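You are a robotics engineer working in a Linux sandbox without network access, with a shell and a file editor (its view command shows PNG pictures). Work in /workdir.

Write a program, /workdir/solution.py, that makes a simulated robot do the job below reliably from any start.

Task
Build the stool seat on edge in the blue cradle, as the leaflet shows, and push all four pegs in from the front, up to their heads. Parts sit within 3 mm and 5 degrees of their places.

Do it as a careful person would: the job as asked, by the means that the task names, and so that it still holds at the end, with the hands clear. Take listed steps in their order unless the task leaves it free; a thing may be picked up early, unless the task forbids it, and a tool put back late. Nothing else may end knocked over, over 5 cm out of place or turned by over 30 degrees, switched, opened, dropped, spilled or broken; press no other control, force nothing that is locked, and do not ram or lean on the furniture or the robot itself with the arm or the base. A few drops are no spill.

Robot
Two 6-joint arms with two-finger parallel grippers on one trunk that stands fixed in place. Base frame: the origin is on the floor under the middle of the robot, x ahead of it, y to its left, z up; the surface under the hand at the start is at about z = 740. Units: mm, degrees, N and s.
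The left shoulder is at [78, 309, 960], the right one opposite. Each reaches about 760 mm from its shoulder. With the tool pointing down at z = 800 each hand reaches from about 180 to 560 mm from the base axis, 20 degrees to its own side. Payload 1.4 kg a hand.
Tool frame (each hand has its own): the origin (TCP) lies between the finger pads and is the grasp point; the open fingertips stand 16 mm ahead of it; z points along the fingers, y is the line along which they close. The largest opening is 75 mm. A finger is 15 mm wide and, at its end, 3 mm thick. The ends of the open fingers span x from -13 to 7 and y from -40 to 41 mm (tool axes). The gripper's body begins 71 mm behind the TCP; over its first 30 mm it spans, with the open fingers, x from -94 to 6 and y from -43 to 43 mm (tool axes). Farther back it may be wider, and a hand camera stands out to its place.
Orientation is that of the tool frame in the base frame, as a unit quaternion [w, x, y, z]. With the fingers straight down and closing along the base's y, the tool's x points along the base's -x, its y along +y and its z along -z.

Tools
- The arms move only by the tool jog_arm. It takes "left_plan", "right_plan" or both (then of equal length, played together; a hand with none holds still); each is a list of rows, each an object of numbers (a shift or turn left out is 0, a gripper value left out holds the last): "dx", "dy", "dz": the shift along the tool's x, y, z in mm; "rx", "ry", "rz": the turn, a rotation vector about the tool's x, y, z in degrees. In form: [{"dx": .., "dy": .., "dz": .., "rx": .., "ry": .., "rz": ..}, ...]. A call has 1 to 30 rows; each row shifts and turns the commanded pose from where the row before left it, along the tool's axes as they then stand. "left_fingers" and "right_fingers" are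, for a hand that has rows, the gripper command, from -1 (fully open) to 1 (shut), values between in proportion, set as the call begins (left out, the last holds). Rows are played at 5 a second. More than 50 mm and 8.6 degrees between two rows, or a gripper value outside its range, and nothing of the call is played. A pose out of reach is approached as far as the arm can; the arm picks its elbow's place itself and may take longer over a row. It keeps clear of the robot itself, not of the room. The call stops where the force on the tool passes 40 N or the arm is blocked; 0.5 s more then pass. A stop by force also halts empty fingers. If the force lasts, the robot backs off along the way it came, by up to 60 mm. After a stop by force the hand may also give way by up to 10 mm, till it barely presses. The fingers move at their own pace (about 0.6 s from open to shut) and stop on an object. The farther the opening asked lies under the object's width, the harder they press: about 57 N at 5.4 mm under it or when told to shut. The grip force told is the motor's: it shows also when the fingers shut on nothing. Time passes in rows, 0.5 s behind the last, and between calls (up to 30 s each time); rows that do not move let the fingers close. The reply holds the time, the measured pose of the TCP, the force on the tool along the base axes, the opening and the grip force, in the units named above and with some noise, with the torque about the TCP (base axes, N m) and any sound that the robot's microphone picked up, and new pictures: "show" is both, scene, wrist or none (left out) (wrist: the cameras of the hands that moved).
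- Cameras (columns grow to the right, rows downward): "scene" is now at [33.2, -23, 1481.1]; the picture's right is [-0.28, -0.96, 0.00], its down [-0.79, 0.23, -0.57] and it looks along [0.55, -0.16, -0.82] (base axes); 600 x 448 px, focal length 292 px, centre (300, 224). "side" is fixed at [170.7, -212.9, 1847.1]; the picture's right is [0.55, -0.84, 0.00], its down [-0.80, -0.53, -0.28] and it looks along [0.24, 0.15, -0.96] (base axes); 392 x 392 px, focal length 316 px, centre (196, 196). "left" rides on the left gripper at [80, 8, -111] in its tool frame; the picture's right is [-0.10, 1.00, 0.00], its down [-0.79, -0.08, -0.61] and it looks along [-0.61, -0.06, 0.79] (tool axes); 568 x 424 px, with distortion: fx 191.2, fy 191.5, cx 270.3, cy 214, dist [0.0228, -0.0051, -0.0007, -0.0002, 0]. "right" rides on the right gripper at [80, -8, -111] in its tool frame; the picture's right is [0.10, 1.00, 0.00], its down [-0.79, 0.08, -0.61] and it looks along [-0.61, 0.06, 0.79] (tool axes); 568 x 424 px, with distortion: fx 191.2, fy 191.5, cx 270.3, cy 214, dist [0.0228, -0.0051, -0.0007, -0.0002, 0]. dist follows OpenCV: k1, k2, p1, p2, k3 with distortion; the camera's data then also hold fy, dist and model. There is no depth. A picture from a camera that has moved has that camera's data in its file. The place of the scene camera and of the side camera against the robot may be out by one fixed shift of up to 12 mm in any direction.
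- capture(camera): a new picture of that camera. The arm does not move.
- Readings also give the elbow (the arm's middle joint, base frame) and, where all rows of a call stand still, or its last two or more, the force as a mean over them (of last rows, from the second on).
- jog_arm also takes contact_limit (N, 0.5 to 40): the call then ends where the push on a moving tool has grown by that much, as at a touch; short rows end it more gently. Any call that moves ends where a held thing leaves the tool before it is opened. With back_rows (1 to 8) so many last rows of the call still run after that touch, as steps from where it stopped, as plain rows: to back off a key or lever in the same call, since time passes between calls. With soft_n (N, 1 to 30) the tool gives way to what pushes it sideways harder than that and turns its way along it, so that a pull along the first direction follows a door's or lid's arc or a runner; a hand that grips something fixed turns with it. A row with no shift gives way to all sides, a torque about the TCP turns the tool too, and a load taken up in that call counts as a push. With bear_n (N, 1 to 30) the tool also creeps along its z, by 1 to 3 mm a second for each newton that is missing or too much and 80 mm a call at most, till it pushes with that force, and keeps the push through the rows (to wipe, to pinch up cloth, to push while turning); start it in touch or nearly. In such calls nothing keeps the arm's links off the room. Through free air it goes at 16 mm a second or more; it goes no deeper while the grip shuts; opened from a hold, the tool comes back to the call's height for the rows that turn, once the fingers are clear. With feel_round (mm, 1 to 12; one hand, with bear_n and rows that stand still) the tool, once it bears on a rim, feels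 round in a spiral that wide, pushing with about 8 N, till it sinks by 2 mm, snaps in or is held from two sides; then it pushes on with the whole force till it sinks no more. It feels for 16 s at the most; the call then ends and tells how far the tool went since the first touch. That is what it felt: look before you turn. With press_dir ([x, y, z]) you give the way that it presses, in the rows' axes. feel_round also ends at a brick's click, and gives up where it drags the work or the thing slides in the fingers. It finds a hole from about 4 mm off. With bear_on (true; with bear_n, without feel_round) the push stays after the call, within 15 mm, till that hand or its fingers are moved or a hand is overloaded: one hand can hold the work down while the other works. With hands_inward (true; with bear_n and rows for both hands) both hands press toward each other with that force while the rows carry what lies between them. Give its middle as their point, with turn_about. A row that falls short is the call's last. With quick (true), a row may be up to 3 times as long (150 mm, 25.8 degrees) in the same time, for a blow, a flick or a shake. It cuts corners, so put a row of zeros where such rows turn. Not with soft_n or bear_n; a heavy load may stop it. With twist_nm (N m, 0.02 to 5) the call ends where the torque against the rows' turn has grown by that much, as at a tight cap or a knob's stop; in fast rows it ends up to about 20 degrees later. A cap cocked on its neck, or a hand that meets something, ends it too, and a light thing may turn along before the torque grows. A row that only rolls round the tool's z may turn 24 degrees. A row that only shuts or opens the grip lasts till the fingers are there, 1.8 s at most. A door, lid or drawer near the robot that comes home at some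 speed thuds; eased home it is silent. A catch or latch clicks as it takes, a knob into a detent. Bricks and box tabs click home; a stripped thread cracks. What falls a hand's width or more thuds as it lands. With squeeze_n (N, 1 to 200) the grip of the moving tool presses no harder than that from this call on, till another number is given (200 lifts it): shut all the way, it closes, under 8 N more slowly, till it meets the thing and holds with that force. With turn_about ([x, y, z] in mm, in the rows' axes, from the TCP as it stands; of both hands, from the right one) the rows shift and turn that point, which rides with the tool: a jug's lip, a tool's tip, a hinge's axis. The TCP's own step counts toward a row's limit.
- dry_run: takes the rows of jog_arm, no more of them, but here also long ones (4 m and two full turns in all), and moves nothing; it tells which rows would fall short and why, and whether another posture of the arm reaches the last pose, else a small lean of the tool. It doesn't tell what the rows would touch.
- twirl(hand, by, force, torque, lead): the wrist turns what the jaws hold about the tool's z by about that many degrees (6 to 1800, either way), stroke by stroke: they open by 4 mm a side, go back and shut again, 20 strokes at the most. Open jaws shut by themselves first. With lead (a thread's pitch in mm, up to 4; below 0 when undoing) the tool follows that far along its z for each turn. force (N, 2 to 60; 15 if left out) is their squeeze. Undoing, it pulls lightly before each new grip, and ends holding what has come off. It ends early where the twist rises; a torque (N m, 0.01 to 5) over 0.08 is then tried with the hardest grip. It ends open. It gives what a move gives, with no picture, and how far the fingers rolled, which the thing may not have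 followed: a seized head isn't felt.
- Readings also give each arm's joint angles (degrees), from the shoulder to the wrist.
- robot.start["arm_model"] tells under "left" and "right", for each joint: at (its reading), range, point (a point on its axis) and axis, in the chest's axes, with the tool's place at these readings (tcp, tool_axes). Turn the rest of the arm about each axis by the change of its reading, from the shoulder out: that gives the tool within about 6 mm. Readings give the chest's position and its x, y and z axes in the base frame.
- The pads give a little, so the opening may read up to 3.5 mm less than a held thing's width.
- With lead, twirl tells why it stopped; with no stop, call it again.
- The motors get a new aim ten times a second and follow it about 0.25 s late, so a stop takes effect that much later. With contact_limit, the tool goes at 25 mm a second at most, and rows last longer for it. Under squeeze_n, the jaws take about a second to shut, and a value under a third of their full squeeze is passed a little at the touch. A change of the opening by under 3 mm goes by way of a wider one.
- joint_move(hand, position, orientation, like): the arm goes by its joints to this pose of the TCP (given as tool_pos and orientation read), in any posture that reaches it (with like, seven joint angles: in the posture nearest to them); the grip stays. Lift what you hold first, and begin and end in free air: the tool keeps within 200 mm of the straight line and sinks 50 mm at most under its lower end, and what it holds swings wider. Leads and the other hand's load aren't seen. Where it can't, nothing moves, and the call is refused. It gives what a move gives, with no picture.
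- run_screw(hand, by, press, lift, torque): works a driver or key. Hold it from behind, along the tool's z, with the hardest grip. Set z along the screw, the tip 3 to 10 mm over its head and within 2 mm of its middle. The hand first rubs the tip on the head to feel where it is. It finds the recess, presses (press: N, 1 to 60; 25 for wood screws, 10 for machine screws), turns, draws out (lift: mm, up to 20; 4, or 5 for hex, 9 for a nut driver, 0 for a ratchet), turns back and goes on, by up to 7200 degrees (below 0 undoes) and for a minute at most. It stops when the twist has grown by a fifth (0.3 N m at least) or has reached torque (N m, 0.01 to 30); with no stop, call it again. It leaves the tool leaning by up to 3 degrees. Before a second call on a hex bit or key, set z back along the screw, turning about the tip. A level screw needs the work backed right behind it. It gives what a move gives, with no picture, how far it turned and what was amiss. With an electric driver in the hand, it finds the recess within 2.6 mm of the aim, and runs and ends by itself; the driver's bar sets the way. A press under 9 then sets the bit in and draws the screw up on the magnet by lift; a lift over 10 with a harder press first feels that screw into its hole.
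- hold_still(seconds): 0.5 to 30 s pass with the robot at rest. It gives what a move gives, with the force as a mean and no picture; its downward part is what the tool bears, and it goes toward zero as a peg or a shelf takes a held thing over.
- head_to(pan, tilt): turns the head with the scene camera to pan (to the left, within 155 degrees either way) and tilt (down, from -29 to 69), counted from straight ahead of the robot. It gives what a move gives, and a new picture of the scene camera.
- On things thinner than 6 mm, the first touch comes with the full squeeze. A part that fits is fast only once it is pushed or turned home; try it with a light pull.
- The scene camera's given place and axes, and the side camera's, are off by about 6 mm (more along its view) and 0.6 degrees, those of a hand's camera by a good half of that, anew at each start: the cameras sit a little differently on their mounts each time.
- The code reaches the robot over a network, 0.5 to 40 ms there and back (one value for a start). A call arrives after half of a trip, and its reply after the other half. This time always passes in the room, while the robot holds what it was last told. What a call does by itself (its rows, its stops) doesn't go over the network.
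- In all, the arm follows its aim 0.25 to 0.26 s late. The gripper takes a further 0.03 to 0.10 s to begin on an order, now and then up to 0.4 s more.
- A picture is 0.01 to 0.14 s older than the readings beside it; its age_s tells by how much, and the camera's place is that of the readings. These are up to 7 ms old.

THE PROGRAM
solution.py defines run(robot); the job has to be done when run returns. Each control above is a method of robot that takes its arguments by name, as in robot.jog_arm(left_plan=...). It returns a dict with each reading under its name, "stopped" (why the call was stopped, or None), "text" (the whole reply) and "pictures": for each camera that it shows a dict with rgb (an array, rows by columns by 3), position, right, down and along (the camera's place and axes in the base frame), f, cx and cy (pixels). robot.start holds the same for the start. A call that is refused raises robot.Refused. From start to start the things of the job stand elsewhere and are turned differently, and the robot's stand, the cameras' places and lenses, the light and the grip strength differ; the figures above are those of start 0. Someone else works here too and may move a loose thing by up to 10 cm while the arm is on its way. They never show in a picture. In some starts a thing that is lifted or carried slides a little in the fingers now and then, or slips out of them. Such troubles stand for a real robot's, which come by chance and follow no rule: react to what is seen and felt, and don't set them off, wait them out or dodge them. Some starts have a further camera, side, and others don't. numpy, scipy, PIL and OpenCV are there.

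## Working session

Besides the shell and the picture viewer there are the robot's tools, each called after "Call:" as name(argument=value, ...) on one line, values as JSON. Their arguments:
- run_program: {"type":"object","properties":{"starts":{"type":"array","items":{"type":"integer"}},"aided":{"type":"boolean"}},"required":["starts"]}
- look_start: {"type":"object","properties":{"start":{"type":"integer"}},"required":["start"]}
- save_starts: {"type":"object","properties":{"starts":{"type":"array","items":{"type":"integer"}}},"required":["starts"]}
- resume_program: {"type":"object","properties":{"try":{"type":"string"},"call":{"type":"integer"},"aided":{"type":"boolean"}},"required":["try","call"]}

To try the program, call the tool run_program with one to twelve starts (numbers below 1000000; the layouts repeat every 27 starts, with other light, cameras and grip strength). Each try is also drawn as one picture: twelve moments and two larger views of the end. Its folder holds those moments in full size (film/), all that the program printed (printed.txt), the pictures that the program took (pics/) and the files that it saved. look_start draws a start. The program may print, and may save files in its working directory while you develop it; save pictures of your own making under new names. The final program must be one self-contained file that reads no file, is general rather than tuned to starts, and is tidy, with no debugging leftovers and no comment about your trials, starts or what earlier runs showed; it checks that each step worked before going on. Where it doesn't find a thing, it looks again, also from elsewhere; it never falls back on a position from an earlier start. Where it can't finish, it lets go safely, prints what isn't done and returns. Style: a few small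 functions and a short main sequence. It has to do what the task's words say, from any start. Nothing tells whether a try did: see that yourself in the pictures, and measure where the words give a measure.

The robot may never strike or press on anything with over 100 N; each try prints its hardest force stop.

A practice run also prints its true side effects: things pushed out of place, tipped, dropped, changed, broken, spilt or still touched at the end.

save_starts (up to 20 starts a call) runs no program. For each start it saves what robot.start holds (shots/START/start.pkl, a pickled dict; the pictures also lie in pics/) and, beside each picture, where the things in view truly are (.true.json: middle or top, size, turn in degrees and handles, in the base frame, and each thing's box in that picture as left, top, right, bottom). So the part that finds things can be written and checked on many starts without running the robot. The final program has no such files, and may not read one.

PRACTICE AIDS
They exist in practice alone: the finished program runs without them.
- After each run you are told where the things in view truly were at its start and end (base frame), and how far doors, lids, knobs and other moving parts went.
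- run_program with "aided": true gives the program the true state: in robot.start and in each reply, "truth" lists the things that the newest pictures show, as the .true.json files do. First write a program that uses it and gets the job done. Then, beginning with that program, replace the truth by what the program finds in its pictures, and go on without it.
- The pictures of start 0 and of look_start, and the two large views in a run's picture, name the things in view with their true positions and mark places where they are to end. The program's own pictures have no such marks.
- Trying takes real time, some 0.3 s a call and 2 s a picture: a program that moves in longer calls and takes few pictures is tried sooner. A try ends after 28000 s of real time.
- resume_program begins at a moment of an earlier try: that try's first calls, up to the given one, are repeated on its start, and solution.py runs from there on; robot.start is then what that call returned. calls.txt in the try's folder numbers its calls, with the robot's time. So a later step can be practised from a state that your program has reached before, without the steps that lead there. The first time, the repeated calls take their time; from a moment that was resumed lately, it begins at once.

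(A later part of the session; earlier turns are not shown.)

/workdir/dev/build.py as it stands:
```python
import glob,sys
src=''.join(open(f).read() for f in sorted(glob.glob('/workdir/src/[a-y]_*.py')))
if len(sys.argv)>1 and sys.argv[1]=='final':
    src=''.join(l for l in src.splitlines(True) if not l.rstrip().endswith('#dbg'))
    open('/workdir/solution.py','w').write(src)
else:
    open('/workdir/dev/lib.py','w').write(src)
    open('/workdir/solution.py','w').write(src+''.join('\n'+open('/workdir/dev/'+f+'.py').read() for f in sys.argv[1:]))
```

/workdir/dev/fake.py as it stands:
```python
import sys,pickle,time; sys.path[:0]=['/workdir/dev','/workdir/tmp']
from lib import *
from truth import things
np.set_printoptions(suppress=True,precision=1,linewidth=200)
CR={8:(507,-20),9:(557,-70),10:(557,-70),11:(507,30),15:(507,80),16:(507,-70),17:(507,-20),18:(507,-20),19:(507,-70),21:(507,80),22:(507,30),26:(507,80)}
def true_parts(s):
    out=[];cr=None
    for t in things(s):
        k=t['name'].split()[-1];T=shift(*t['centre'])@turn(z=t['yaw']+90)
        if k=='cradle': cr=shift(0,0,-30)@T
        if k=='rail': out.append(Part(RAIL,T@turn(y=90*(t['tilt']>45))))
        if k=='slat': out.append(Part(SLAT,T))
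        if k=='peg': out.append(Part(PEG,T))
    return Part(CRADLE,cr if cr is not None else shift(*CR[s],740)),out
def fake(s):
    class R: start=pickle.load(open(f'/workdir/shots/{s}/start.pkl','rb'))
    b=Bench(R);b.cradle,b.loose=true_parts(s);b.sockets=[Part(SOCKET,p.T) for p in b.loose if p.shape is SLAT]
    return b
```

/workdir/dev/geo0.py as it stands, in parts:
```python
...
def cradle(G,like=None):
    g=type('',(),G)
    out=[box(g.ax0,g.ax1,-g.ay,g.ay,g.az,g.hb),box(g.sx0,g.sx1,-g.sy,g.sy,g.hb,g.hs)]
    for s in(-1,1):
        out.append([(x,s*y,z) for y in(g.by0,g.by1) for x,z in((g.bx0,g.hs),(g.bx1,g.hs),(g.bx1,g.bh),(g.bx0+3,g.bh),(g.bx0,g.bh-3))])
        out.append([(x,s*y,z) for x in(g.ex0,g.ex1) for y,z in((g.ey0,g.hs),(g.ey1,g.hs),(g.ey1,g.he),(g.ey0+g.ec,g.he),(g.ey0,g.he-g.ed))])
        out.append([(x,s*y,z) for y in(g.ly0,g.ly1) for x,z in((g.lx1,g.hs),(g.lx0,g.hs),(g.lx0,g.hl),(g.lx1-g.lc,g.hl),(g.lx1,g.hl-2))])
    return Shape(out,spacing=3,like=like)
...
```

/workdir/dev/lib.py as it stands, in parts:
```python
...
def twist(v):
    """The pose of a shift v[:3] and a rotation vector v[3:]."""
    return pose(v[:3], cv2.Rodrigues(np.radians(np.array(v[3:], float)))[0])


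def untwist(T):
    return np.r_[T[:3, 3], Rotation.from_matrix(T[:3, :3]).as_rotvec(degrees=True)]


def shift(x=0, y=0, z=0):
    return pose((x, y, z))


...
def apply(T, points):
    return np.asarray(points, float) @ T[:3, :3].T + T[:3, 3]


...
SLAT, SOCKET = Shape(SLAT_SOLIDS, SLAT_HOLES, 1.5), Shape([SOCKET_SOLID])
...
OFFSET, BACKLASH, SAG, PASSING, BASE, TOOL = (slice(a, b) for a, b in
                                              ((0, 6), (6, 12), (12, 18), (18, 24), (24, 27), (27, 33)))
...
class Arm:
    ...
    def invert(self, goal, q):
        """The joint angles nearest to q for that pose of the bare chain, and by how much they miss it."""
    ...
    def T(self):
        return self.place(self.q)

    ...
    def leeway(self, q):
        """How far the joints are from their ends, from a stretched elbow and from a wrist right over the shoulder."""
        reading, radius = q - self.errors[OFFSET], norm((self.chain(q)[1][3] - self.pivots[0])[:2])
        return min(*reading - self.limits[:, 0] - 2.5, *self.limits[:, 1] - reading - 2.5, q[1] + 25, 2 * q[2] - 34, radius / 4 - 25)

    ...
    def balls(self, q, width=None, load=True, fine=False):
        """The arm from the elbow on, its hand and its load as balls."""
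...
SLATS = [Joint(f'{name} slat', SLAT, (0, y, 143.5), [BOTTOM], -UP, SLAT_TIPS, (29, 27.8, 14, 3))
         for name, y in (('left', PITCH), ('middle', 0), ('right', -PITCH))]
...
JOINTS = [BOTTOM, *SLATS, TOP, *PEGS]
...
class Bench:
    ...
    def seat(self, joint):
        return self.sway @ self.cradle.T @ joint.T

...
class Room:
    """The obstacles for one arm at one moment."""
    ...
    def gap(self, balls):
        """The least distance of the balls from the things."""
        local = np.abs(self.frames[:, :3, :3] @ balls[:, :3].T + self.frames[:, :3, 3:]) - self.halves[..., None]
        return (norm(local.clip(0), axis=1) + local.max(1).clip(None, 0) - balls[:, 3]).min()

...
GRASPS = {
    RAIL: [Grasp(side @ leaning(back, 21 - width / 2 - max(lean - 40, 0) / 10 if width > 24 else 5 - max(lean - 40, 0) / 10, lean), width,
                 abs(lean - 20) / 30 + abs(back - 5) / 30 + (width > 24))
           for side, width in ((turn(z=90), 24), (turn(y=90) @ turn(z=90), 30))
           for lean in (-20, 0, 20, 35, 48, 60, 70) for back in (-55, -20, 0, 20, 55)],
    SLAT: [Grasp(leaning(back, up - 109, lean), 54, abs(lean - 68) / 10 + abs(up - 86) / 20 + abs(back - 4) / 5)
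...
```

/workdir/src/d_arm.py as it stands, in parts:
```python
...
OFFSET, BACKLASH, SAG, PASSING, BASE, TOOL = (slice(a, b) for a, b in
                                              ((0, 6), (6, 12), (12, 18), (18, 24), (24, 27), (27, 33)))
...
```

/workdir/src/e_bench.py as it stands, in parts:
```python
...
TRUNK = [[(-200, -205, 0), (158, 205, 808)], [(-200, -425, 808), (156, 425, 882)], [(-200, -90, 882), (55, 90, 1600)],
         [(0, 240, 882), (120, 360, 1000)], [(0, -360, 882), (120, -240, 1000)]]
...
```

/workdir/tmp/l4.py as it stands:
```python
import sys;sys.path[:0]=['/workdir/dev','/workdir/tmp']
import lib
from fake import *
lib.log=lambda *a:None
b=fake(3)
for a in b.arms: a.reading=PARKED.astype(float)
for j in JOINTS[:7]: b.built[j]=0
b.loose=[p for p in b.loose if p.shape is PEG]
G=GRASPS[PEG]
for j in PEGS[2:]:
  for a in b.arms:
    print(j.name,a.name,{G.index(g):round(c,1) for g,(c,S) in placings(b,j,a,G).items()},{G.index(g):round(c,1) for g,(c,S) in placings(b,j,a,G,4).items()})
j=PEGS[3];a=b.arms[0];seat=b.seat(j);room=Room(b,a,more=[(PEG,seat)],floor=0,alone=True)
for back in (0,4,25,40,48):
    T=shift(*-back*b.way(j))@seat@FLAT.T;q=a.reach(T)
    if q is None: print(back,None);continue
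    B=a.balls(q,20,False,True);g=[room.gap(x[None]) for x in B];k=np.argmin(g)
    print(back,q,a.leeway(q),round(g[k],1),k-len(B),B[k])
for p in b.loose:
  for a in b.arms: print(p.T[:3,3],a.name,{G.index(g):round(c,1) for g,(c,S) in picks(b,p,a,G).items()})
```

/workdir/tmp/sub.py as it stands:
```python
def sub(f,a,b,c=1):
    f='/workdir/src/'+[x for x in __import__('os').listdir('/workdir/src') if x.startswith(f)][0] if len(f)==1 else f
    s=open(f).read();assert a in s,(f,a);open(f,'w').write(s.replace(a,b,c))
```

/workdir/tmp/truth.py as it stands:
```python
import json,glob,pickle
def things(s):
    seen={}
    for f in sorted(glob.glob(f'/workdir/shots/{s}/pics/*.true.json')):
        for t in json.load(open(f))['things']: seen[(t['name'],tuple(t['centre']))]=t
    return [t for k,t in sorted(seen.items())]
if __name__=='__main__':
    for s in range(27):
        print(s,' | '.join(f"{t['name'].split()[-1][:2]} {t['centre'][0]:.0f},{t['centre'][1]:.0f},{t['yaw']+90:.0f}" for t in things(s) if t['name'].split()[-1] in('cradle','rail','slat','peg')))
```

View /workdir/tmp/m.png

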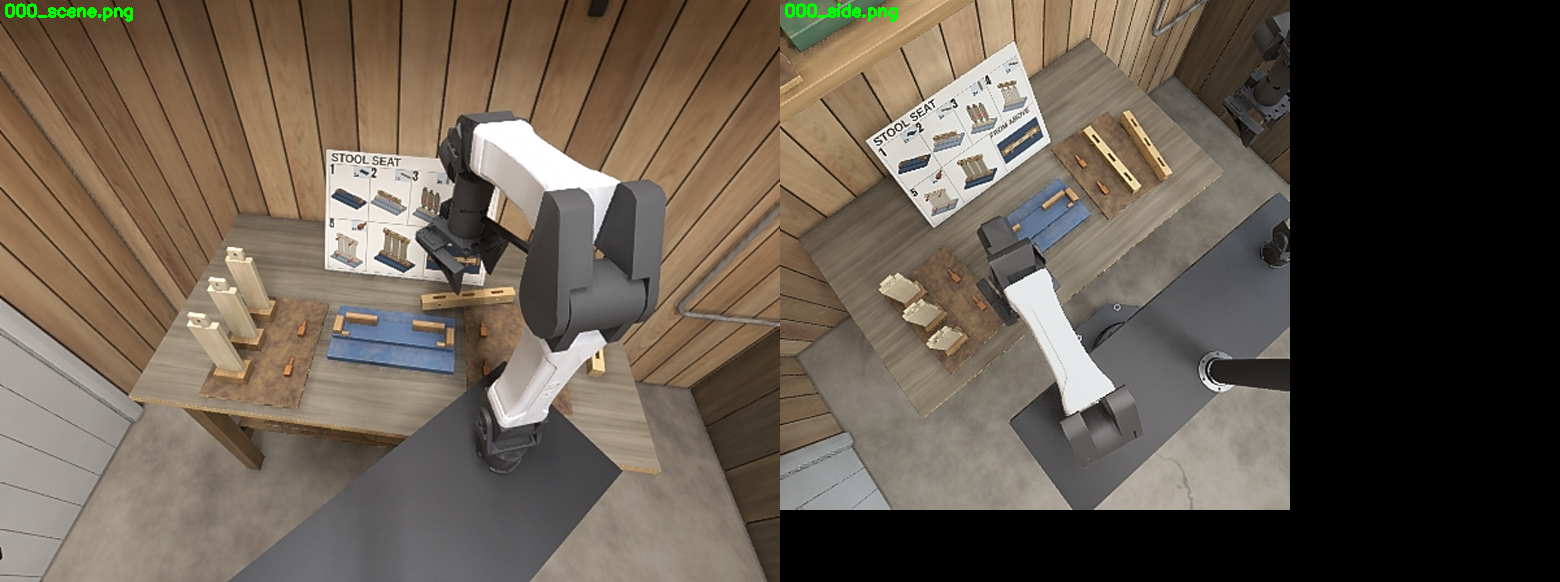

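```bash
cd /workdir && export OMP_NUM_THREADS=1 OPENBLAS_NUM_THREADS=1 && PYTHONPATH=tmp python3 - <<'E'
from sub import sub
sub('e','''        blocks += [(self.cradle, [(-2000, -2000, -500), (2000, 2000, floor)]),  # the table
                   (self.cradle, [(175, -230, 0), (900, 230, 290)]),  # the leaflet
                   (self.cradle, [(340, -2000, 0), (900, 2000, 2000)]),  # the wall
                   *((shift(*arm.errors[BASE]), bounds) for bounds in TRUNK)]
''','''        blocks += [(self.cradle, bounds) for bounds in [[(-2000, -2000, -500), (2000, 2000, floor)], *BACKDROP]]
        blocks += [(shift(*arm.errors[BASE]), bounds) for bounds in TRUNK]
''')
sub('e','''# The robot's own body as boxes''','''# Boxes behind the cradle: the foot and the top of the leaning leaflet, and the wall.
BACKDROP = [[(175, -230, 0), (900, 230, 110)], [(220, -230, 0), (900, 230, 290)], [(340, -2000, 0), (900, 2000, 2000)]]
# The robot's own body as boxes''')
E
python3 dev/build.py dbg; python3 tmp/l4.py | sed 's/np.float64//g' | cut -c1-250 | tail -8;  for i in 1 2 3; do python3 tmp/plan.py 3; done
```

```text
[ 199. -451.  756.] left {}
[ 199. -451.  756.] right {34: (0.6)}
[ 272. -518.  756.] left {}
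[ 272. -518.  756.] right {4: (0.0), 13: (0.0), 22: (0.0), 27: (0.0), 28: (0.6), 30: (0.0), 31: (1.1), 32: (2.5), 33: (0.5)}
[ 456. -114.  756.] left {0: (0.1), 1: (0.1), 2: (0.1), 3: (0.2), 5: (1.6), 9: (0.1), 10: (0.1), 11: (0.1), 12: (0.2), 14: (1.6), 18: (0.1), 19: (0.1), 20: (0.1), 21: (0.2), 23: (1.6)}
[ 456. -114.  756.] right {0: (0.1), 1: (0.1), 2: (0.1), 3: (0.2), 4: (0.0), 5: (0.5), 6: (1.2), 7: (2.9), 9: (0.1), 10: (0.1), 11: (0.1), 12: (0.2), 13: (0.0), 14: (0.5), 15: (1.2), 16: (2.9), 18: (0.1), 19: (0.1), 20: (0.1), 21: (0.2), 22: (0.0), 2
[ 527. -185.  756.] left {0: (1.0), 2: (0.1), 9: (1.0), 11: (0.1), 18: (1.0), 20: (0.1)}
[ 527. -185.  756.] right {0: (0.1), 1: (0.1), 2: (0.1), 3: (0.2), 5: (0.5), 6: (2.5), 9: (0.1), 10: (0.1), 11: (0.1), 12: (0.2), 14: (0.5), 15: (2.5), 18: (0.1), 19: (0.1), 20: (0.1), 21: (0.2), 23: (0.5), 24: (2.5), 30: (3.6)}
3 17s R:r0+0 LR:l0+0 LR:l0+0 L:l0+3 R:r1+1 LR:r0+0 R:r0+2 LR:r0LAY L:r1>12+2 rrrrrrrrr
3 17s R:r0+0 LR:l0+0 LR:l0+0 L:l0+3 R:r1+1 LR:r0+0 R:r0+2 LR:r0LAY L:r1>12+2 rrrrrrrrr
3 22s R:r0+0 LR:l0+0 LR:l0+0 L:l0+3 R:r1+1 LR:r0+0 R:r0+2 LR:r0LAY L:r1>12+2 rrrrrrrrr
```

```bash
cd /workdir && export OMP_NUM_THREADS=1 OPENBLAS_NUM_THREADS=1 && python3 tmp/plan.py
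```

```text
0 23s LR:r0+0 LR:l2+0 LR:l0+0 LR:l0+1 LR:r0>5+0 LR:r0+0 R:r0+0 LR:l0+0 LR:r1+0 rrrrrrrrr
1 21s LR:r0+0 LR:l3+0 LR:l1+0 LR:l0+0 LR:r0>5+0 LR:l0+0 LR:r0+0 LR:l0+0 LR:r0+0 llrrrlrlr
2 31s LR:r0+0 LR:l4+0 LR:l1+0 LR:l0+1 LR:r0>7+3 LR:r0+0 R:r0+0 LR:l0+0 LR:r0+0 rrrrrrrrr
3 18s R:r0+0 LR:l0+0 LR:l0+0 L:l0+2 R:r1+1 LR:r0+0 R:r0+2 LR:r0LAY L:r1>12+2 rrrrrrrrr
4 23s LR:r0+0 LR:l3+0 LR:l1+0 LR:l0+0 LR:r0>3+1 LR:l0+0 LR:l0+0 LR:l1+0 LR:r0+0 lllllllll
5 22s LR:r0+0 LR:r1+0 LR:l0+0 LR:l0+1 LR:r0>4+0 LR:r0+0 R:r0+0 LR:l0+0 LR:r0+0 rrrrrrrrr
6 22s LR:r0+0 LR:l4+0 LR:l1+0 LR:l0+0 LR:r0>3+0 LR:l0+0 LR:r0+0 LR:l0+0 LR:r1+0 llrrrlrlr
7 22s LR:r0+0 LR:l5+0 LR:l1+0 LR:l0+0 LR:r0>5+0 LR:l0+0 LR:r0+0 LR:l0+0 LR:r1+0 llrrllrlr
8 29s LR:r0+0 LR:l2+0 LR:l0+0 LR:l0+0 LR:r0>3+0 LR:l0+0 LR:r0+0 LR:l0+0 LR:r0+0 rlrrrlrlr
9 20s LR:r0+0 LR:l2+0 LR:l0+0 LR:l0+1 LR:r0>8+2 LR:l0+0 LR:r0+0 LR:l0+0 LR:r0+0 rlrrrlrlr
10 23s LR:r0+0 LR:l3+0 LR:l0+0 LR:l0+1 LR:r0>7+1 LR:r0+0 LR:r0+0 LR:l0+0 LR:r0+0 rlrrrlrlr
11 24s LR:r0+0 LR:l3+0 LR:l1+0 LR:l0+0 LR:r0>3+0 LR:l0+0 LR:r0+0 LR:r0+0 LR:l1+0 rllrrlrlr
12 21s LR:r0+0 LR:l2+0 LR:l0+0 LR:l0+0 LR:r0>4+0 LR:l0+0 LR:r0+0 LR:l0+0 LR:r1+0 llrrrlrlr
13 24s LR:r0+0 LR:l4+0 LR:l1+0 LR:l0+0 LR:r0>4+0 LR:l0+0 LR:r0+0 LR:l0+0 LR:r0+0 rlrrrlrlr
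14 29s LR:r0+0 LR:l4+0 LR:l1+0 LR:l0+0 LR:r0>5+0 LR:l0+0 LR:r0+0 LR:l1+0 LR:r1+0 rlrrrlrlr
15 26s LR:r0+0 LR:l3+0 LR:l0+0 LR:l0+0 LR:r1>7+3 LR:l0+0 LR:l0+0 LR:l1+0 LR:r0+0 lllllllll
16 28s LR:r0+0 LR:l5+0 LR:l2+0 LR:l0+0 LR:r0>6+1 LR:r0+0 LR:r0+0 LR:l0+0 LR:r0+0 rlrrrlrlr
17 26s LR:r0+0 LR:r3+0 LR:l1+0 LR:l0+0 LR:r0>3+0 LR:l0+0 LR:r0+0 LR:l0+0 LR:r0+0 llrrrlrlr
18 28s LR:r0+0 LR:l3+0 LR:l1+0 LR:l0+0 LR:r0>4+1 LR:l0+0 LR:r0+0 LR:r0+0 LR:l1+0 rlrrllrlr
19 28s LR:r0+0 LR:r1+0 LR:l2+0 LR:l0+0 LR:r0>4+0 LR:l0+0 LR:r0+0 LR:l0+0 LR:r1+0 rlrrrlrlr
20 23s LR:r0+0 LR:l3+0 LR:l1+0 LR:l0+0 LR:l0>6+1 LR:l0+0 LR:r0+0 LR:r0+0 LR:l1+0 llrrllrlr
21 24s LR:r0+0 LR:l5+0 LR:l1+0 LR:l0+0 LR:r0>5+1 LR:l0+0 LR:r0+0 LR:l0+0 LR:l1+0 lllllllll
22 19s LR:r0+0 LR:l1+0 LR:l0+0 LR:l0+0 LR:r0>4+0 LR:l0+0 LR:l0+0 LR:r0+0 LR:r0+0 lllrllrlr
23 22s LR:r0+0 LR:l3+0 LR:l0+0 LR:l0+0 LR:r0>3+0 LR:l0+0 LR:r0+0 LR:r0+0 LR:l0+0 rlrrllrlr
24 19s LR:r0+0 LR:l5+0 LR:l1+0 LR:l0+0 LR:r0>3+0 LR:l0+0 LR:r0+0 LR:l0+0 LR:r1+0 llrrrlrlr
25 23s LR:r0+0 LR:l4+0 LR:l1+0 LR:l0+0 LR:r0>3+0 LR:l0+0 LR:r0+0 LR:l0+0 LR:r1+0 llrrllrlr
26 23s LR:r0+0 LR:l4+0 LR:l1+0 LR:l0+0 LR:r0>5+1 LR:l0+0 LR:r0+0 LR:l0+0 LR:l2+0 lllllllll
```

Call:
run_program(starts=[3,30,57,84], aided=true)

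```text
start 3: the program ran to its end; ended at 1132 s after 246 calls; force stops 0; side effects: seat slat on the floor; picture: runs/049_start3/film.png
truly, at the start (base frame, mm): seat slat middle [512.0, -15.0, 859.0], turned -135.0 degrees; seat slat middle [569.0, -72.0, 859.0], turned -135.0 degrees; seat slat middle [625.0, -128.0, 859.0], turned -135.0 degrees; mortised rail middle [116.0, -720.0, 755.0], turned -52.0 degrees; square peg middle [456.0, -114.0, 756.0], turned -135.0 degrees; square peg middle [199.0, -451.0, 756.0], turned -133.0 degrees; mortised rail middle [355.0, -548.0, 764.0], turned -120.0 degrees; square peg middle [527.0, -185.0, 756.0], turned -135.0 degrees; square peg middle [272.0, -518.0, 756.0], turned -133.0 degrees; seat cradle middle [380.0, -337.0, 770.0], turned -135.0 degrees; parts board middle [191.0, -532.0, 744.0], turned -133.0 degrees; seat leaflet middle [585.0, -542.0, 873.0], turned -135.0 degrees
truly, at the end (base frame, mm): seat slat middle [431.0, -286.0, 884.0], turned -135.0 degrees; seat slat middle [380.0, -337.0, 884.0], turned -135.0 degrees; seat slat middle [-375.0, -1036.0, 7.0], turned 18.0 degrees; mortised rail middle [380.0, -337.0, 789.0], turned 45.0 degrees; square peg middle [455.0, -114.0, 756.0], turned -135.0 degrees; square peg middle [199.0, -451.0, 756.0], turned -133.0 degrees; mortised rail middle [355.0, -548.0, 764.0], turned -120.0 degrees; square peg middle [526.0, -185.0, 756.0], turned -135.0 degrees; square peg middle [272.0, -518.0, 756.0], turned -133.0 degrees; parts board middle [191.0, -532.0, 744.0], turned -133.0 degrees; seat cradle middle [380.0, -337.0, 770.0], turned -135.0 degrees; seat leaflet middle [585.0, -542.0, 873.0], turned -135.0 degrees
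survey 3 p0.38 p0.50 p0.50 p0.59 r0.50 r0.54 s0.54 s0.55 s0.57
br -0.4; ls 0.4; ms -0.6; right slat: the part is not where it was
survey 3 p0.42 p0.53 p0.59 p0.63 r0.66 s0.57
right slat: the part is not where it was
survey 5 p0.47 p0.47 p0.48 p0.66 r0.60 s0.55
right slat: the right arm stopped: stopped in row 25 (right hand): the arm was blocked; the commanded pose is now the measured one
survey 5 p0.37 p0.44 p0.48 p0.48 r0.55 s0.45
right slat: the right arm stopped: stopped in row 12 (right hand): the held thing left the tool; the commanded pose is now the measured one
survey 5 p0.43 p0.46 p0.49 p0.55 r0.65 s0.32
right slat: the part is not where it was
survey 7 p0.40 p0.46 p0.57 p0.60 r0.66
right slat: no such part is within reach
Not done: right slat, top rail, left peg of the top rail, right peg of the top rail, left peg of the bottom rail, right peg of the bottom rail.

start 30: the program ran to its end; ended at 547 s after 193 calls; force stops 0; side effects: none; picture: runs/049_start30/film.png
truly, at the start (base frame, mm): seat slat middle [512.0, -15.0, 859.0], turned -135.0 degrees; seat slat middle [569.0, -72.0, 859.0], turned -135.0 degrees; seat slat middle [625.0, -128.0, 859.0], turned -135.0 degrees; mortised rail middle [116.0, -720.0, 755.0], turned -52.0 degrees; square peg middle [456.0, -114.0, 756.0], turned -135.0 degrees; square peg middle [199.0, -451.0, 756.0], turned -133.0 degrees; mortised rail middle [355.0, -548.0, 764.0], turned -120.0 degrees; square peg middle [527.0, -185.0, 756.0], turned -135.0 degrees; square peg middle [272.0, -518.0, 756.0], turned -133.0 degrees; seat cradle middle [380.0, -337.0, 770.0], turned -135.0 degrees; parts board middle [191.0, -532.0, 744.0], turned -133.0 degrees; seat leaflet middle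 [585.0, -542.0, 873.0], turned -135.0 degrees
truly, at the end (base frame, mm): seat slat middle [398.0, -138.0, 767.0], turned -145.0 degrees; seat slat middle [337.0, -181.0, 763.0], turned -143.0 degrees; seat slat middle [279.0, -224.0, 760.0], turned -143.0 degrees; mortised rail middle [397.0, -265.0, 786.0], turned 35.0 degrees; square peg middle [475.0, -91.0, 756.0], turned -135.0 degrees; square peg middle [199.0, -451.0, 756.0], turned -133.0 degrees; mortised rail middle [355.0, -548.0, 764.0], turned -120.0 degrees; square peg middle [545.0, -162.0, 756.0], turned -136.0 degrees; square peg middle [272.0, -518.0, 756.0], turned -133.0 degrees; parts board middle [191.0, -532.0, 744.0], turned -133.0 degrees; seat cradle middle [421.0, -290.0, 770.0], turned -136.0 degrees; seat leaflet middle [585.0, -542.0, 873.0], turned -135.0 degrees
survey 3 p0.44 p0.48 p0.48 p0.58 r0.51 r0.58 s0.49 s0.55 s0.60
br 0.2; ls 1.0; ms 0.8; rs -0.8; top rail: the right arm stopped: stopped in row 9 (right hand): the held thing left the tool; the commanded pose is now the measured one
top rail: the cradle is not to be seen
top rail: the cradle is not to be seen
top rail: the cradle is not to be seen
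top rail: the cradle is not to be seen
top rail: the cradle is not to be seen
Not done: top rail, left peg of the top rail, right peg of the top rail, left peg of the bottom rail, right peg of the bottom rail.

start 57: the program ran to its end; ended at 372 s after 136 calls; force stops 0; side effects: none; picture: runs/049_start57/film.png
truly, at the start (base frame, mm): seat slat middle [512.0, -15.0, 859.0], turned -135.0 degrees; seat slat middle [569.0, -72.0, 859.0], turned -135.0 degrees; seat slat middle [625.0, -128.0, 859.0], turned -135.0 degrees; mortised rail middle [116.0, -720.0, 755.0], turned -52.0 degrees; square peg middle [456.0, -114.0, 756.0], turned -135.0 degrees; square peg middle [199.0, -451.0, 756.0], turned -133.0 degrees; mortised rail middle [355.0, -548.0, 764.0], turned -120.0 degrees; square peg middle [527.0, -185.0, 756.0], turned -135.0 degrees; square peg middle [272.0, -518.0, 756.0], turned -133.0 degrees; seat cradle middle [380.0, -337.0, 770.0], turned -135.0 degrees; parts board middle [191.0, -532.0, 744.0], turned -133.0 degrees; seat leaflet middle [585.0, -542.0, 873.0], turned -135.0 degrees; parts board middle [537.0, -103.0, 759.0], turned -135.0 degrees
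truly, at the end (base frame, mm): seat slat middle [430.0, -286.0, 884.0], turned -135.0 degrees; seat slat middle [379.0, -338.0, 884.0], turned -135.0 degrees; seat slat middle [744.0, -211.0, 750.0], turned 76.0 degrees; mortised rail middle [379.0, -337.0, 789.0], turned 45.0 degrees; square peg middle [454.0, -112.0, 756.0], turned -135.0 degrees; square peg middle [199.0, -451.0, 756.0], turned -133.0 degrees; mortised rail middle [355.0, -548.0, 764.0], turned -120.0 degrees; square peg middle [525.0, -183.0, 756.0], turned -135.0 degrees; square peg middle [272.0, -518.0, 756.0], turned -133.0 degrees; parts board middle [191.0, -532.0, 744.0], turned -133.0 degrees; seat cradle middle [380.0, -337.0, 770.0], turned -135.0 degrees; seat leaflet middle [585.0, -542.0, 873.0], turned -135.0 degrees
survey 3 p0.52 p0.57 p0.61 p0.66 r0.58 r0.61 s0.40 s0.40 s0.56
br 0.1; ls -0.3; ms 0.3; right slat: there is no room to lay the part down
right slat: there is no room to lay the part down
right slat: there is no room to lay the part down
right slat: there is no room to lay the part down
right slat: there is no room to lay the part down
right slat: there is no room to lay the part down
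Not done: right slat, top rail, left peg of the top rail, right peg of the top rail, left peg of the bottom rail, right peg of the bottom rail.

start 84: the program ran to its end; ended at 1310 s after 244 calls; force stops 0; side effects: none; picture: runs/049_start84/film.png
truly, at the start (base frame, mm): seat slat middle [512.0, -15.0, 859.0], turned -135.0 degrees; seat slat middle [569.0, -72.0, 859.0], turned -135.0 degrees; seat slat middle [625.0, -128.0, 859.0], turned -135.0 degrees; mortised rail middle [116.0, -720.0, 755.0], turned -52.0 degrees; square peg middle [456.0, -114.0, 756.0], turned -135.0 degrees; square peg middle [199.0, -451.0, 756.0], turned -133.0 degrees; mortised rail middle [355.0, -548.0, 764.0], turned -120.0 degrees; square peg middle [527.0, -185.0, 756.0], turned -135.0 degrees; square peg middle [272.0, -518.0, 756.0], turned -133.0 degrees; seat cradle middle [380.0, -337.0, 770.0], turned -135.0 degrees; parts board middle [191.0, -532.0, 744.0], turned -133.0 degrees; seat leaflet middle [585.0, -542.0, 873.0], turned -135.0 degrees
truly, at the end (base frame, mm): seat slat middle [431.0, -287.0, 884.0], turned -135.0 degrees; seat slat middle [380.0, -338.0, 884.0], turned -135.0 degrees; seat slat middle [370.0, -169.0, 752.0], turned -24.0 degrees; mortised rail middle [380.0, -338.0, 789.0], turned 45.0 degrees; square peg middle [462.0, -100.0, 756.0], turned -132.0 degrees; square peg middle [199.0, -451.0, 756.0], turned -133.0 degrees; mortised rail middle [355.0, -548.0, 764.0], turned -120.0 degrees; square peg middle [525.0, -184.0, 756.0], turned -135.0 degrees; square peg middle [272.0, -518.0, 756.0], turned -133.0 degrees; parts board middle [191.0, -532.0, 744.0], turned -133.0 degrees; seat cradle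 middle [380.0, -337.0, 770.0], turned -135.0 degrees; seat leaflet middle [585.0, -542.0, 873.0], turned -135.0 degrees
survey 3 p0.42 p0.45 p0.48 p0.69 r0.46 r0.55 s0.48 s0.59 s0.60
br -0.7; ls 1.2; ms -0.1; right slat: there is no room to lay the part down
survey 7 p0.38 p0.46 p0.47 p0.52 r0.57
right slat: no such part is within reach
survey 7 p0.45 p0.46 p0.50 p0.53 r0.62
right slat: no such part is within reach
survey 7 p0.45 p0.46 p0.52 p0.56 r0.59
right slat: no such part is within reach
survey 5 p0.45 p0.46 p0.47 p0.51 r0.48 s0.39
right slat: the cradle has been moved
survey 7 p0.50 p0.53 p0.56 p0.62 r0.58
right slat: no such part is within reach
Not done: right slat, top rail, left peg of the top rail, right peg of the top rail, left peg of the bottom rail, right peg of the bottom rail.
```

```bash
cd /workdir; cat tmp/lg.sh; for s in 3 57 84; do echo "=== $s"; grep -n "^pick\|^effort\|^##\|^!!\|^lay\|^taken\|^miss\|^sight\|Setback" runs/049_start$s/fits.txt | sed -n '/right slat/,$p' | head -32 | cut -c1-200; done
```

```text
#!/bin/bash
# lg.sh RUN [from-pattern] [n]  : condensed log
grep -v "^  call\|^     [lr] e=\|^[0-9]* part\|^    [ ~(a-z].*[a-z(]*(.*)$\|^ *File\|^ *[~^]*$\|^SNAP\|Traceback" /workdir/runs/$1/fits.txt | awk -v p="$2" '$0~p{f=1} f' | awk '/^[0-9]+ (fixed|near|held|SLID|gauge) /{ if($1!=n){printf "%s%s",(n?"\n":""),$1;n=$1}; printf " %s%s/%s",substr($2,1,1),substr($3,2),substr($4,2); next} {gsub(/  +/," ");printf " |%s",$0}' | cut -c1-${4:-230} | head -${3:-60}; echo
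=== 3
392:## right slat None
394:pick 8.2 right [ 632.47 -126.66  857.87] [ -4.   0. -25.   0. 117.   0.]
405:sight False 0.08 [ 632.47 -126.66  857.87] [5.6  5.   1.91 0.43 0.72 2.65]
406:!! Traceback (most recent call last):
419:    raise Setback('the part is not where it was')
420:<run_path>.Setback: the part is not where it was
422:## right slat None
440:pick 7.4 right [ 631.65 -126.    856.97] [ -4.   0. -25.   0. 117.   0.]
447:sight False 0.1 [ 631.65 -126.    856.97] [5.46 5.   1.46 0.41 0.74 2.63]
448:!! Traceback (most recent call last):
461:    raise Setback('the part is not where it was')
462:<run_path>.Setback: the part is not where it was
464:## right slat None
493:pick 7.9 right [ 628.46 -125.13  860.45] [ -4.   0. -25.   0. 117.   0.]
500:sight True 0.68 [ 626.63 -126.19  858.25] [1.06 1.04 0.37 0.26 0.25 1.2 ]
506:sight True 0.72 [ 622.62 -125.26  858.09] [0.81 0.75 1.06 0.29 0.29 1.27]
512:sight True 0.43 [ 623.73 -125.83  858.07] [0.67 0.6  1.46 0.28 0.29 1.33]
513:miss [-0.6 -0.8 -1.2 -0.1  0.4 -0.3]
520:picked [-1.1 -0.1  4.6  0.8 -0.6  0.5]
521:effort inf None
522:lay 23 [  -7.51 -315.26   16.    -18.65   88.59   18.65]
548:!! ~~~~~~~~~~~~~~~~~~~~~~~~~~~~~~~~~~~~~~~~~~~~~~^^^^^^^^^^^^^^
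564:    raise Setback(f"the {self.name} arm stopped: {reply['stopped'] or 'out of reach'}")
565:<run_path>.Setback: the right arm stopped: stopped in row 25 (right hand): the arm was blocked; the commanded pose is now the measured one
568:## right slat None
570:effort inf None
571:lay 20.931747658911416 [-121.97   -3.88    8.    -67.07   70.67   67.07]
612:pick 2.7 right [ 302.47 -247.81  746.36] [-12.5   0.  -23.    0.  112.    0. ]
620:sight True 0.67 [ 301.37 -248.09  746.38] [0.3  0.29 1.48 0.67 0.62 0.07]
626:sight True 0.75 [ 301.29 -247.94  746.64] [0.27 0.28 1.12 0.69 0.64 0.06]
632:sight True 0.61 [ 301.73 -247.62  746.29] [0.27 0.28 0.9  0.65 0.6  0.06]
633:miss [ 2.4  0.8  0.9  0.2  0.1 -0.1]
=== 57
354:## right slat None
356:pick 8.6 left [ 606.04 -127.44  859.97] [-12.5   0.  -11.    0.  106.    0. ]
365:sight True 0.78 [ 607.71 -130.78  860.01] [1.06 1.22 0.28 0.3  0.27 1.06]
371:sight True 0.76 [ 607.02 -128.62  859.93] [0.73 0.78 0.28 0.16 0.15 0.67]
377:sight True 0.86 [ 607.35 -128.35  860.45] [0.57 0.62 0.33 0.21 0.21 0.67]
378:miss [-5.2  2.2  0.3 -0.6 -0.4  0.1]
384:sight True 0.86 [ 607.42 -128.29  860.24] [0.57 0.6  0.34 0.22 0.23 0.69]
385:miss [-1.1  0.1  1.4 -0.1 -0.2 -0.2]
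392:picked [ 0.6  0.2 -2.4  0.4 -0.8  0.1]
393:effort inf None
394:!! Traceback (most recent call last):
404:    raise Setback('there is no room to lay the part down')
405:<run_path>.Setback: there is no room to lay the part down
408:## right slat None
410:effort inf None
411:!! Traceback (most recent call last):
421:    raise Setback('there is no room to lay the part down')
422:<run_path>.Setback: there is no room to lay the part down
425:## right slat None
427:effort inf None
428:!! Traceback (most recent call last):
438:    raise Setback('there is no room to lay the part down')
439:<run_path>.Setback: there is no room to lay the part down
442:## right slat None
444:effort inf None
445:!! Traceback (most recent call last):
455:    raise Setback('there is no room to lay the part down')
456:<run_path>.Setback: there is no room to lay the part down
459:## right slat None
461:effort inf None
462:!! Traceback (most recent call last):
472:    raise Setback('there is no room to lay the part down')
=== 84
411:## right slat None
413:pick 0.7 left [ 626.5  -132.26  859.83] [ -4.   0. -23.   0. 112.   0.]
422:sight True 0.67 [ 627.22 -135.47  860.01] [0.96 1.15 0.25 0.31 0.26 0.9 ]
428:sight True 0.74 [ 626.84 -132.58  860.34] [0.66 0.75 0.26 0.19 0.17 0.56]
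434:sight True 0.69 [ 625.59 -132.35  860.17] [0.52 0.57 0.33 0.18 0.17 0.57]
435:miss [-3.2  0.5  1.8 -0.  -0.4 -0.3]
441:sight True 0.7 [ 626.09 -131.59  860.09] [0.51 0.56 0.33 0.19 0.19 0.61]
442:miss [ 0.1 -1.2 -0.1 -0.2 -0.  -0. ]
449:picked [ 0.   0.1  0.4 -0.5  1.1 -0. ]
450:effort inf None
451:!! Traceback (most recent call last):
461:    raise Setback('there is no room to lay the part down')
462:<run_path>.Setback: there is no room to lay the part down
465:## right slat None
467:effort inf None
468:lay 66.47184903247937 [-121.94  118.09   54.55  -80.39   61.36   80.39]
520:!! Traceback (most recent call last):
530:    raise Setback('no such part is within reach')
531:<run_path>.Setback: no such part is within reach
533:## right slat None
573:!! Traceback (most recent call last):
583:    raise Setback('no such part is within reach')
584:<run_path>.Setback: no such part is within reach
586:## right slat None
626:!! Traceback (most recent call last):
636:    raise Setback('no such part is within reach')
637:<run_path>.Setback: no such part is within reach
639:## right slat None
667:pick 2.2 right [ 368.94 -169.15  755.5 ] [-12.5   0.  -23.    0.  112.    0. ]
675:!! n insert
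692:    raise Setback('the cradle has been moved')
693:<run_path>.Setback: the cradle has been moved
```

View /workdir/runs/049_start30/film.png

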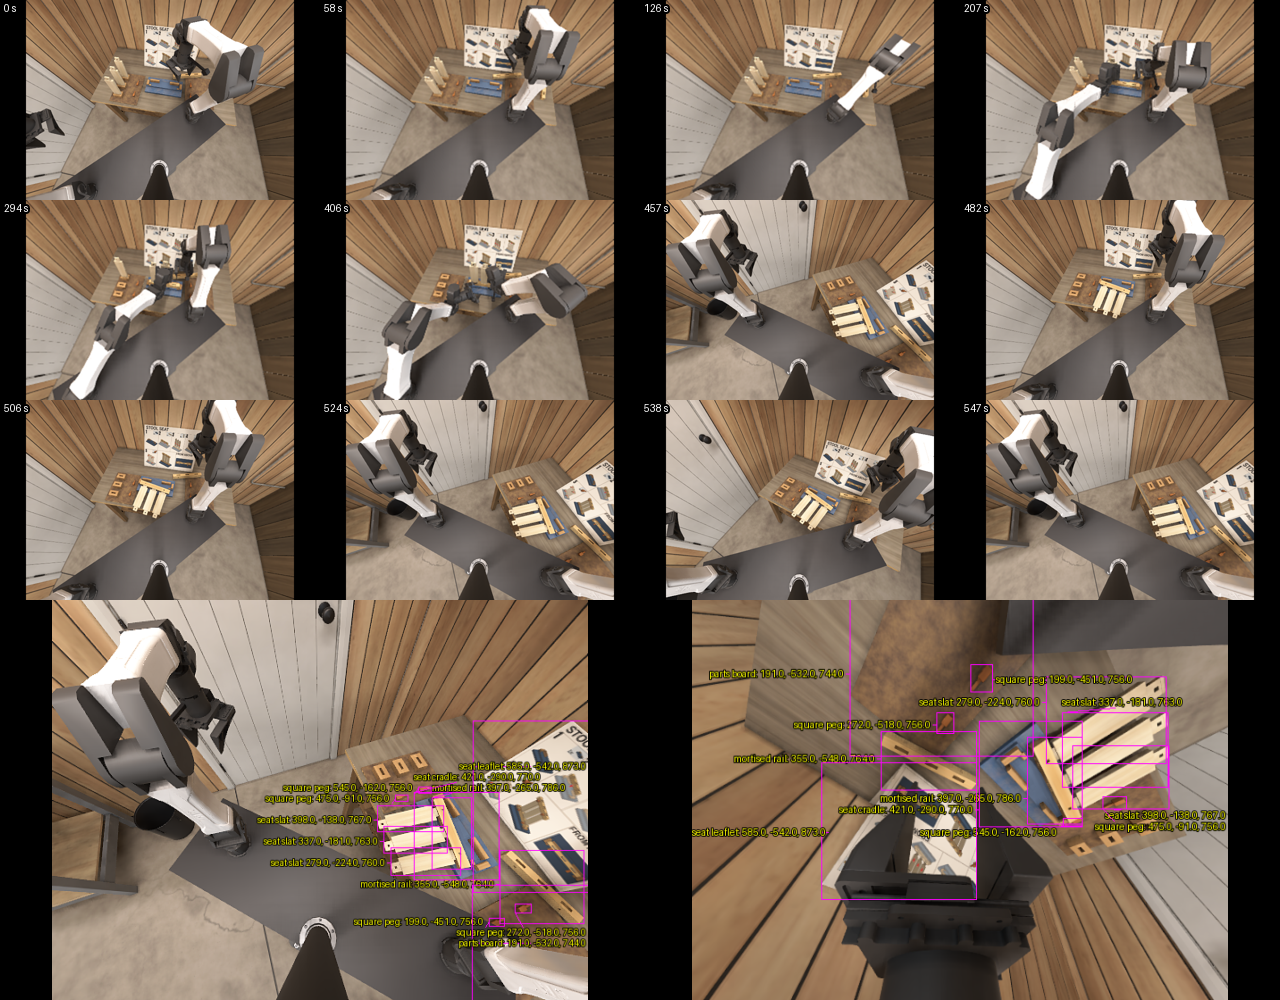

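```bash
cd /workdir && grep -v "^[0-9]* part" runs/049_start30/fits.txt | sed -n '/## top rail/,$p' | head -60 | cut -c1-220; ls runs/049_start30/film
```

```text
## top rail None
SNAP call 163
pick 5.1 right [ 361.8  -546.17  759.72] [  -0.    -55.      5.   -107.28  107.28   33.83]
  call 164 jog_arm t=425.4  [] w=75.2,64.5 
  call 165 jog_arm t=426.1  [] w=75.2,64.5 
     l e=[0.21 0.02 0.34 0.27 0.29 0.45] side=[-1 -1 -1  1  1  1] run=[ 95.3  50.1   2.8 127.2  35.4  16.6] -> [-1.8 -1.9 -1.1]
  call 166 jog_arm t=427.8  [] w=75.2,53.1 
  call 167 jog_arm t=432.9 stopped in row 9 (right hand): the held thing left the tool; the commanded pose is now the measured one [] w=75.2,53.3 
t: 432.9
left_tool_pos: [239.3, 473.9, 1004.4]
left_orientation: [0.02, -0.057, 0.998, 0.021]
left_ft_force: [0.6, -0.7, 0.2]
left_torque: [0.04, -0.01, 0.01]
left_width: 75.2
left_gripper_force: 0.0
left_joint angles: [-38.3, 0.1, 0.0, 98.5, 78.0, 90.7, -31.8]
left_elbow: [75.1, 314.4, 1222.0]
right_tool_pos: [381.7, -200.8, 913.9]
right_orientation: [0.48, 0.35, 0.803, -0.054]
right_ft_force: [2.8, 3.0, -1.8]
right_torque: [0.3, -0.14, 0.11]
right_width: 53.3
right_gripper_force: 0.1
right_joint angles: [34.7, -4.9, 0.0, 138.0, 12.8, 139.9, 65.6]
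right_elbow: [57.4, -303.2, 1222.8]
right joints allow a turn about the tool's z of: [50.0, -190.0]
chest position: [0.0, -0.0, 960.0]
chest axes: [[1.0, 0.0001, 0.0], [-0.0001, 1.0, 0.0002], [0.0, -0.0002, 1.0]]
head pan, tilt: [-34.6, 63.4]
stopped in row 9 (right hand): the held thing left the tool; the commanded pose is now the measured one [-20.88  27.76  92.07  59.59 123.14  96.95] [ 34.66  -4.9  138.02  12.81 139.91  65.59]
!!  pick(bench, *best_pick(bench, shape, fitting))
    ~~~~^^^^^^^^^^^^^^^^^^^^^^^^^^^^^^^^^^^^^^^^^^
  File "solution.py", line 1284, in pick
    close_on(bench, arm, part, grasp, way_in(T, grasp, part.shape), (90, 40))
    ~~~~~~~~^^^^^^^^^^^^^^^^^^^^^^^^^^^^^^^^^^^^^^^^^^^^^^^^^^^^^^^^^^^^^^^^^
  File "solution.py", line 1238, in close_on
    travel(bench, arm, T)
    ~~~~~~^^^^^^^^^^^^^^^
  File "solution.py", line 835, in travel
    arm.follow(Room(bench, arm).route(q))
    ~~~~~~~~~~^^^^^^^^^^^^^^^^^^^^^^^^^^^
  File "solution.py", line 560, in follow
    self.play(aims + aims[-1:])
    ~~~~~~~~~^^^^^^^^^^^^^^^^^^
  File "solution.py", line 546, in play
    raise Setback(f"the {self.name} arm stopped: {reply['stopped'] or 'out of reach'}")
<run_path>.Setback: the right arm stopped: stopped in row 9 (right hand): the held thing left the tool; the commanded pose is now the measured one

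## top rail None
SNAP call 167
  call 168 jog_arm t=440.1  [] w=75.2,50.5 
     r e=[ 1.03 -0.72 -4.26  3.4   3.88  0.22] side=[-1  1 -1  1 -1 -1] run=[73.4 28.5 43.3 68.1 51.2 96.7] -> [-3.7 -5.2 23.4]
  call 169 head_to t=441.1  [] w=75.2,50.5 
cradle [np.float64(0.32), np.float64(0.29), np.float64(0.23), np.float64(0.29), np.float64(0.29)]
  call 170 head_to t=444.4  [] w=75.2,50.5 
cradle [np.float64(0.29), np.float64(0.37), np.float64(0.38), np.float64(0.27), np.float64(0.27)]
  call 171 head_to t=447.8  [] w=75.2,50.5 
cradle [np.float64(0.33), np.float64(0.36), np.float64(0.28), np.float64(0.29), np.float64(0.3)]
  call 172 head_to t=451.8  [] w=75.2,50.5 
cradle [np.float64(0.27), np.float64(0.27), np.float64(0.25), np.float64(0.28), np.float64(0.27)]
00_0s.png
01_58s.png
02_126s.png
03_207s.png
04_294s.png
05_406s.png
06_457s.png
07_482s.png
08_506s.png
09_524s.png
10_538s.png
11_547s.png
```

```bash
cd /workdir && grep -v "^[0-9]* part" runs/049_start30/fits.txt | sed -n '/## right slat/,/## top rail/p' | grep -v "^[0-9]* \(fixed\|near\|held\)" | cut -c1-190 | (head -40; echo ...; tail -22)
```

```text
## right slat None
SNAP call 120
pick 8.2 right [ 631.92 -127.59  858.27] [ -4.   0. -25.   0. 117.   0.]
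  call 121 jog_arm t=319.2  [] w=64.5,74.5 
  call 122 jog_arm t=320.4  [] w=64.5,74.5 
     l e=[ 0.08  0.07  0.75 -0.2  -0.09 -0.25] side=[-1 -1  1  1 -1 -1] run=[109.4  50.7  18.9 103.3  29.3  38.6] -> [-1.3 -1.5 -3.3]
  call 123 jog_arm t=321.7  [] w=64.5,74.5 
  call 124 jog_arm t=328.4  [] w=64.5,74.5 
  call 125 jog_arm t=331.1  [] w=64.5,74.5 
     r e=[-0.01  0.05 -0.35 -0.22 -0.13 -0.12] side=[-1  1 -1 -1  1  1] run=[ 0.5 64.8 18.7  8.  12.5 17.4] -> [1.4 1.2 1.2]
  call 126 jog_arm t=331.9  [] w=64.5,74.5 
sight True 0.27 [ 630.86 -127.32  857.59] [1.04 0.98 0.35 0.3  0.3  2.15]
  call 127 jog_arm t=333.8  [] w=64.5,74.5 
     r e=[ 0.05  0.21 -1.04  1.14  0.05  0.48] side=[-1 -1  1 -1 -1 -1] run=[2.  1.1 5.7 8.7 0.6 5.6] -> [-0.   0.5  2.6]
  call 128 jog_arm t=334.5  [] w=64.5,74.5 
sight True 0.63 [ 628.02 -128.8   856.67] [0.79 0.72 0.47 0.31 0.29 1.02]
  call 129 jog_arm t=337.5  [] w=64.5,74.5 
     r e=[ 0.01  0.43  0.75 -0.17 -0.05 -0.32] side=[-1  1  1 -1 -1 -1] run=[ 4.3  1.2  7.  14.6  2.6  9.1] -> [-3.6 -1.9 -8.2]
  call 130 jog_arm t=338.3  [] w=64.5,74.5 
sight True 0.2 [ 630.59 -129.1   856.98] [0.68 0.55 0.33 0.25 0.29 0.94]
miss [ 7.2 -4.1  0.9  0.1  0.3 -0.5]
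  call 131 jog_arm t=341.5  [] w=64.5,74.5 
     r e=[ 0.07 -0.15 -0.22 -0.67  0.15 -0.12] side=[-1  1  1 -1 -1 -1] run=[1.6 1.2 0.8 3.4 0.8 2.8] -> [2.7 2.  3.9]
  call 132 jog_arm t=342.2  [] w=64.5,74.5 
sight True 0.49 [ 630.27 -129.02  856.51] [0.62 0.55 0.3  0.24 0.27 0.97]
miss [-4.   3.4 -1.  -0.4 -0.7  0.8]
  call 133 jog_arm t=345.4  [] w=64.5,74.5 
     r e=[ 0.09  0.34 -0.84  0.77  0.09  0.15] side=[-1  1  1 -1 -1 -1] run=[1.6 1.2 0.8 3.4 0.8 2.7] -> [0.  0.9 0.6]
  call 134 jog_arm t=346.1  [] w=64.5,74.5 
sight True 0.28 [ 628.67 -128.14  857.11] [0.62 0.53 0.28 0.23 0.26 0.83]
miss [-0.2  1.   0.8  0.4  0.2 -0.1]
  call 135 jog_arm t=347.9  [] w=64.5,53.0 
  call 136 jog_arm t=351.4  [] w=64.5,53.0 
     r e=[-0.2   1.19 -1.73  1.35 -0.59 -0.3 ] side=[-1 -1 -1  1 -1 -1] run=[0.  2.8 4.8 7.6 0.  0. ] -> [ 0.1 -1.  -4.7]
  call 137 jog_arm t=352.1  [] w=64.5,53.0 
picked [-0.5 -0.1  2.5 -0.  -0.2  0.3]
effort 4.9 None
  call 138 jog_arm t=362.1  [] w=64.5,53.0 
  call 139 jog_arm t=363.5  [] w=64.5,53.0 
     r e=[0.34 0.36 0.23 0.49 0.16 0.34] side=[ 1 -1  1 -1  1 -1] run=[ 35.1  10.6 120.2  38.1   4.2  22.8] -> [-2.6  1.2 -4. ]
...
```

```bash
cd /workdir && grep -v "^[0-9]* part" runs/049_start30/fits.txt | sed -n '/## right slat/,/## top rail/p' | grep -v "^[0-9]* \(fixed\|near\|held\)" | cut -c1-190 | tail -16; export OMP_NUM_THREADS=1 OPENBLAS_NUM_THREADS=1; cat > tmp/sn.py <<'E'
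import sys;sys.path[:0]=['/workdir/dev','/workdir/tmp']
import lib
from fake import *
import pickle
lib.log=lambda *a:None
def load(f):
    class U(pickle.Unpickler):
        def persistent_load(s,k): return JOINTS[k[1]] if k[0]=='J' else getattr(lib,k[1])
    return U(open(f,'rb')).load()
def why(room,T,w):
    a=room.arm;goal=shift(*-a.errors[BASE])@T@inv(twist(a.errors[TOOL]))
    wrist,rest=(apply(P,(-44,0,-170))-a.pivots[0] for P in (goal,a.rest))
    swing=np.degrees(np.arctan2(wrist[1],wrist[0])-np.arctan2(rest[1],rest[0]))
    q,miss=a.invert(goal,np.r_[a.zero[0]+swing*a.axes[0,2],20,80,20,90,0])
    B=a.balls(q,w,False,True);gs=[room.gap(x[None]) for x in B];n=np.argmin(gs)
    return f'{q.round().astype(int)} m{miss:.0f} lw{a.leeway(q):.0f} c{gs[n]:.0f} {n-len(B)} {B[n,:3].round().astype(int)}'
E
cat > tmp/l6.py <<'E'
from sn import *
for f in ('049_start30/snap_120','049_start84/snap_?'):
  import glob
  fs=sorted(glob.glob('/workdir/runs/'+f.split('/')[0]+'/snap_*.pkl'),key=lambda x:int(x.split('_')[-1][:-4]))
  b=load(fs[3]);print(fs[3],untwist(b.cradle.T).round(),[j.name for j in b.built]);j=SLATS[2]
  for a in b.arms:
    print(a.name,a.errors[OFFSET],a.errors[BASE],a.errors[TOOL]);room=Room(b,a,more=[(SLAT,b.seat(j))],floor=0,alone=True)
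    for k,g in enumerate(GRASPS[SLAT]):
        if k%3==0: print(k,*[why(room,shift(z=u)@b.seat(j)@g.T,60) for u in (0,10,54)],sep=' | ')
E
PYTHONPATH=tmp python3 tmp/l6.py
```

```text
  push 18.5 0 aside 1.5 [0. 0. 0.] slat[  0 -78 161]2 rail[-4 -5 49]0
  call 157 jog_arm t=402.1  [] w=75.2,53.0 
     r e=[ 0.1  -0.07  0.28 -0.01  0.55  0.21] side=[ 1  1  1 -1  1  1] run=[0.9 2.2 2.2 5.1 1.6 1.6] -> [-2.  -0.8 -0.7]
  call 158 jog_arm t=402.8  [] w=75.2,53.0 
  call 159 jog_arm t=403.9  [] w=75.2,53.0 
     r [ 1.2 -2.  10.3  1.2  1.7 -0.8] [10.7  2.1] sway [-0.8 -0.1  0.1 -0.5]
     l [ 0.9 -2.7  9.9  1.2  0.7  0.3] [10.3  0.6] sway [ 0.7 -0.2  0.4 -0. ]
  push 10.3 0 aside 0.6 [0. 0. 0.] slat[ -3 -79 153]2 rail[-4 -5 49]0
  call 160 jog_arm t=405.5  [] w=75.2,53.0 
  call 161 jog_arm t=407.0  [] w=75.2,64.5 
  call 162 jog_arm t=409.4  [] w=75.2,64.5 
     r e=[-0.11  0.01 -0.62 -0.31  0.04  0.03] side=[ 1 -1 -1  1  1  1] run=[ 5.4  8.8  0.1 11.7  4.2  4.5] -> [ 4.1 -0.1  4.4]
  call 163 jog_arm t=410.1  [] w=75.2,64.5 
71 gauge q0.86 w91 [-0.1 -0.2 -1.   0.5 -0.   0. ]
  gauge left -0.8 sd 0.57 [-0.2 -0.7 -1.   0.5 -0.   0. ] slat[ -4 -77 144]0 rail[-4 -5 49]0
## top rail NoneTraceback (most recent call last):
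  File "/workdir/tmp/l6.py", line 1, in <module>
    from sn import *
  File "/workdir/tmp/sn.py", line 2, in <module>
    import lib
  File "/workdir/dev/lib.py", line 11, in <module>
    import cv2
ModuleNotFoundError: No module named 'cv2'
```

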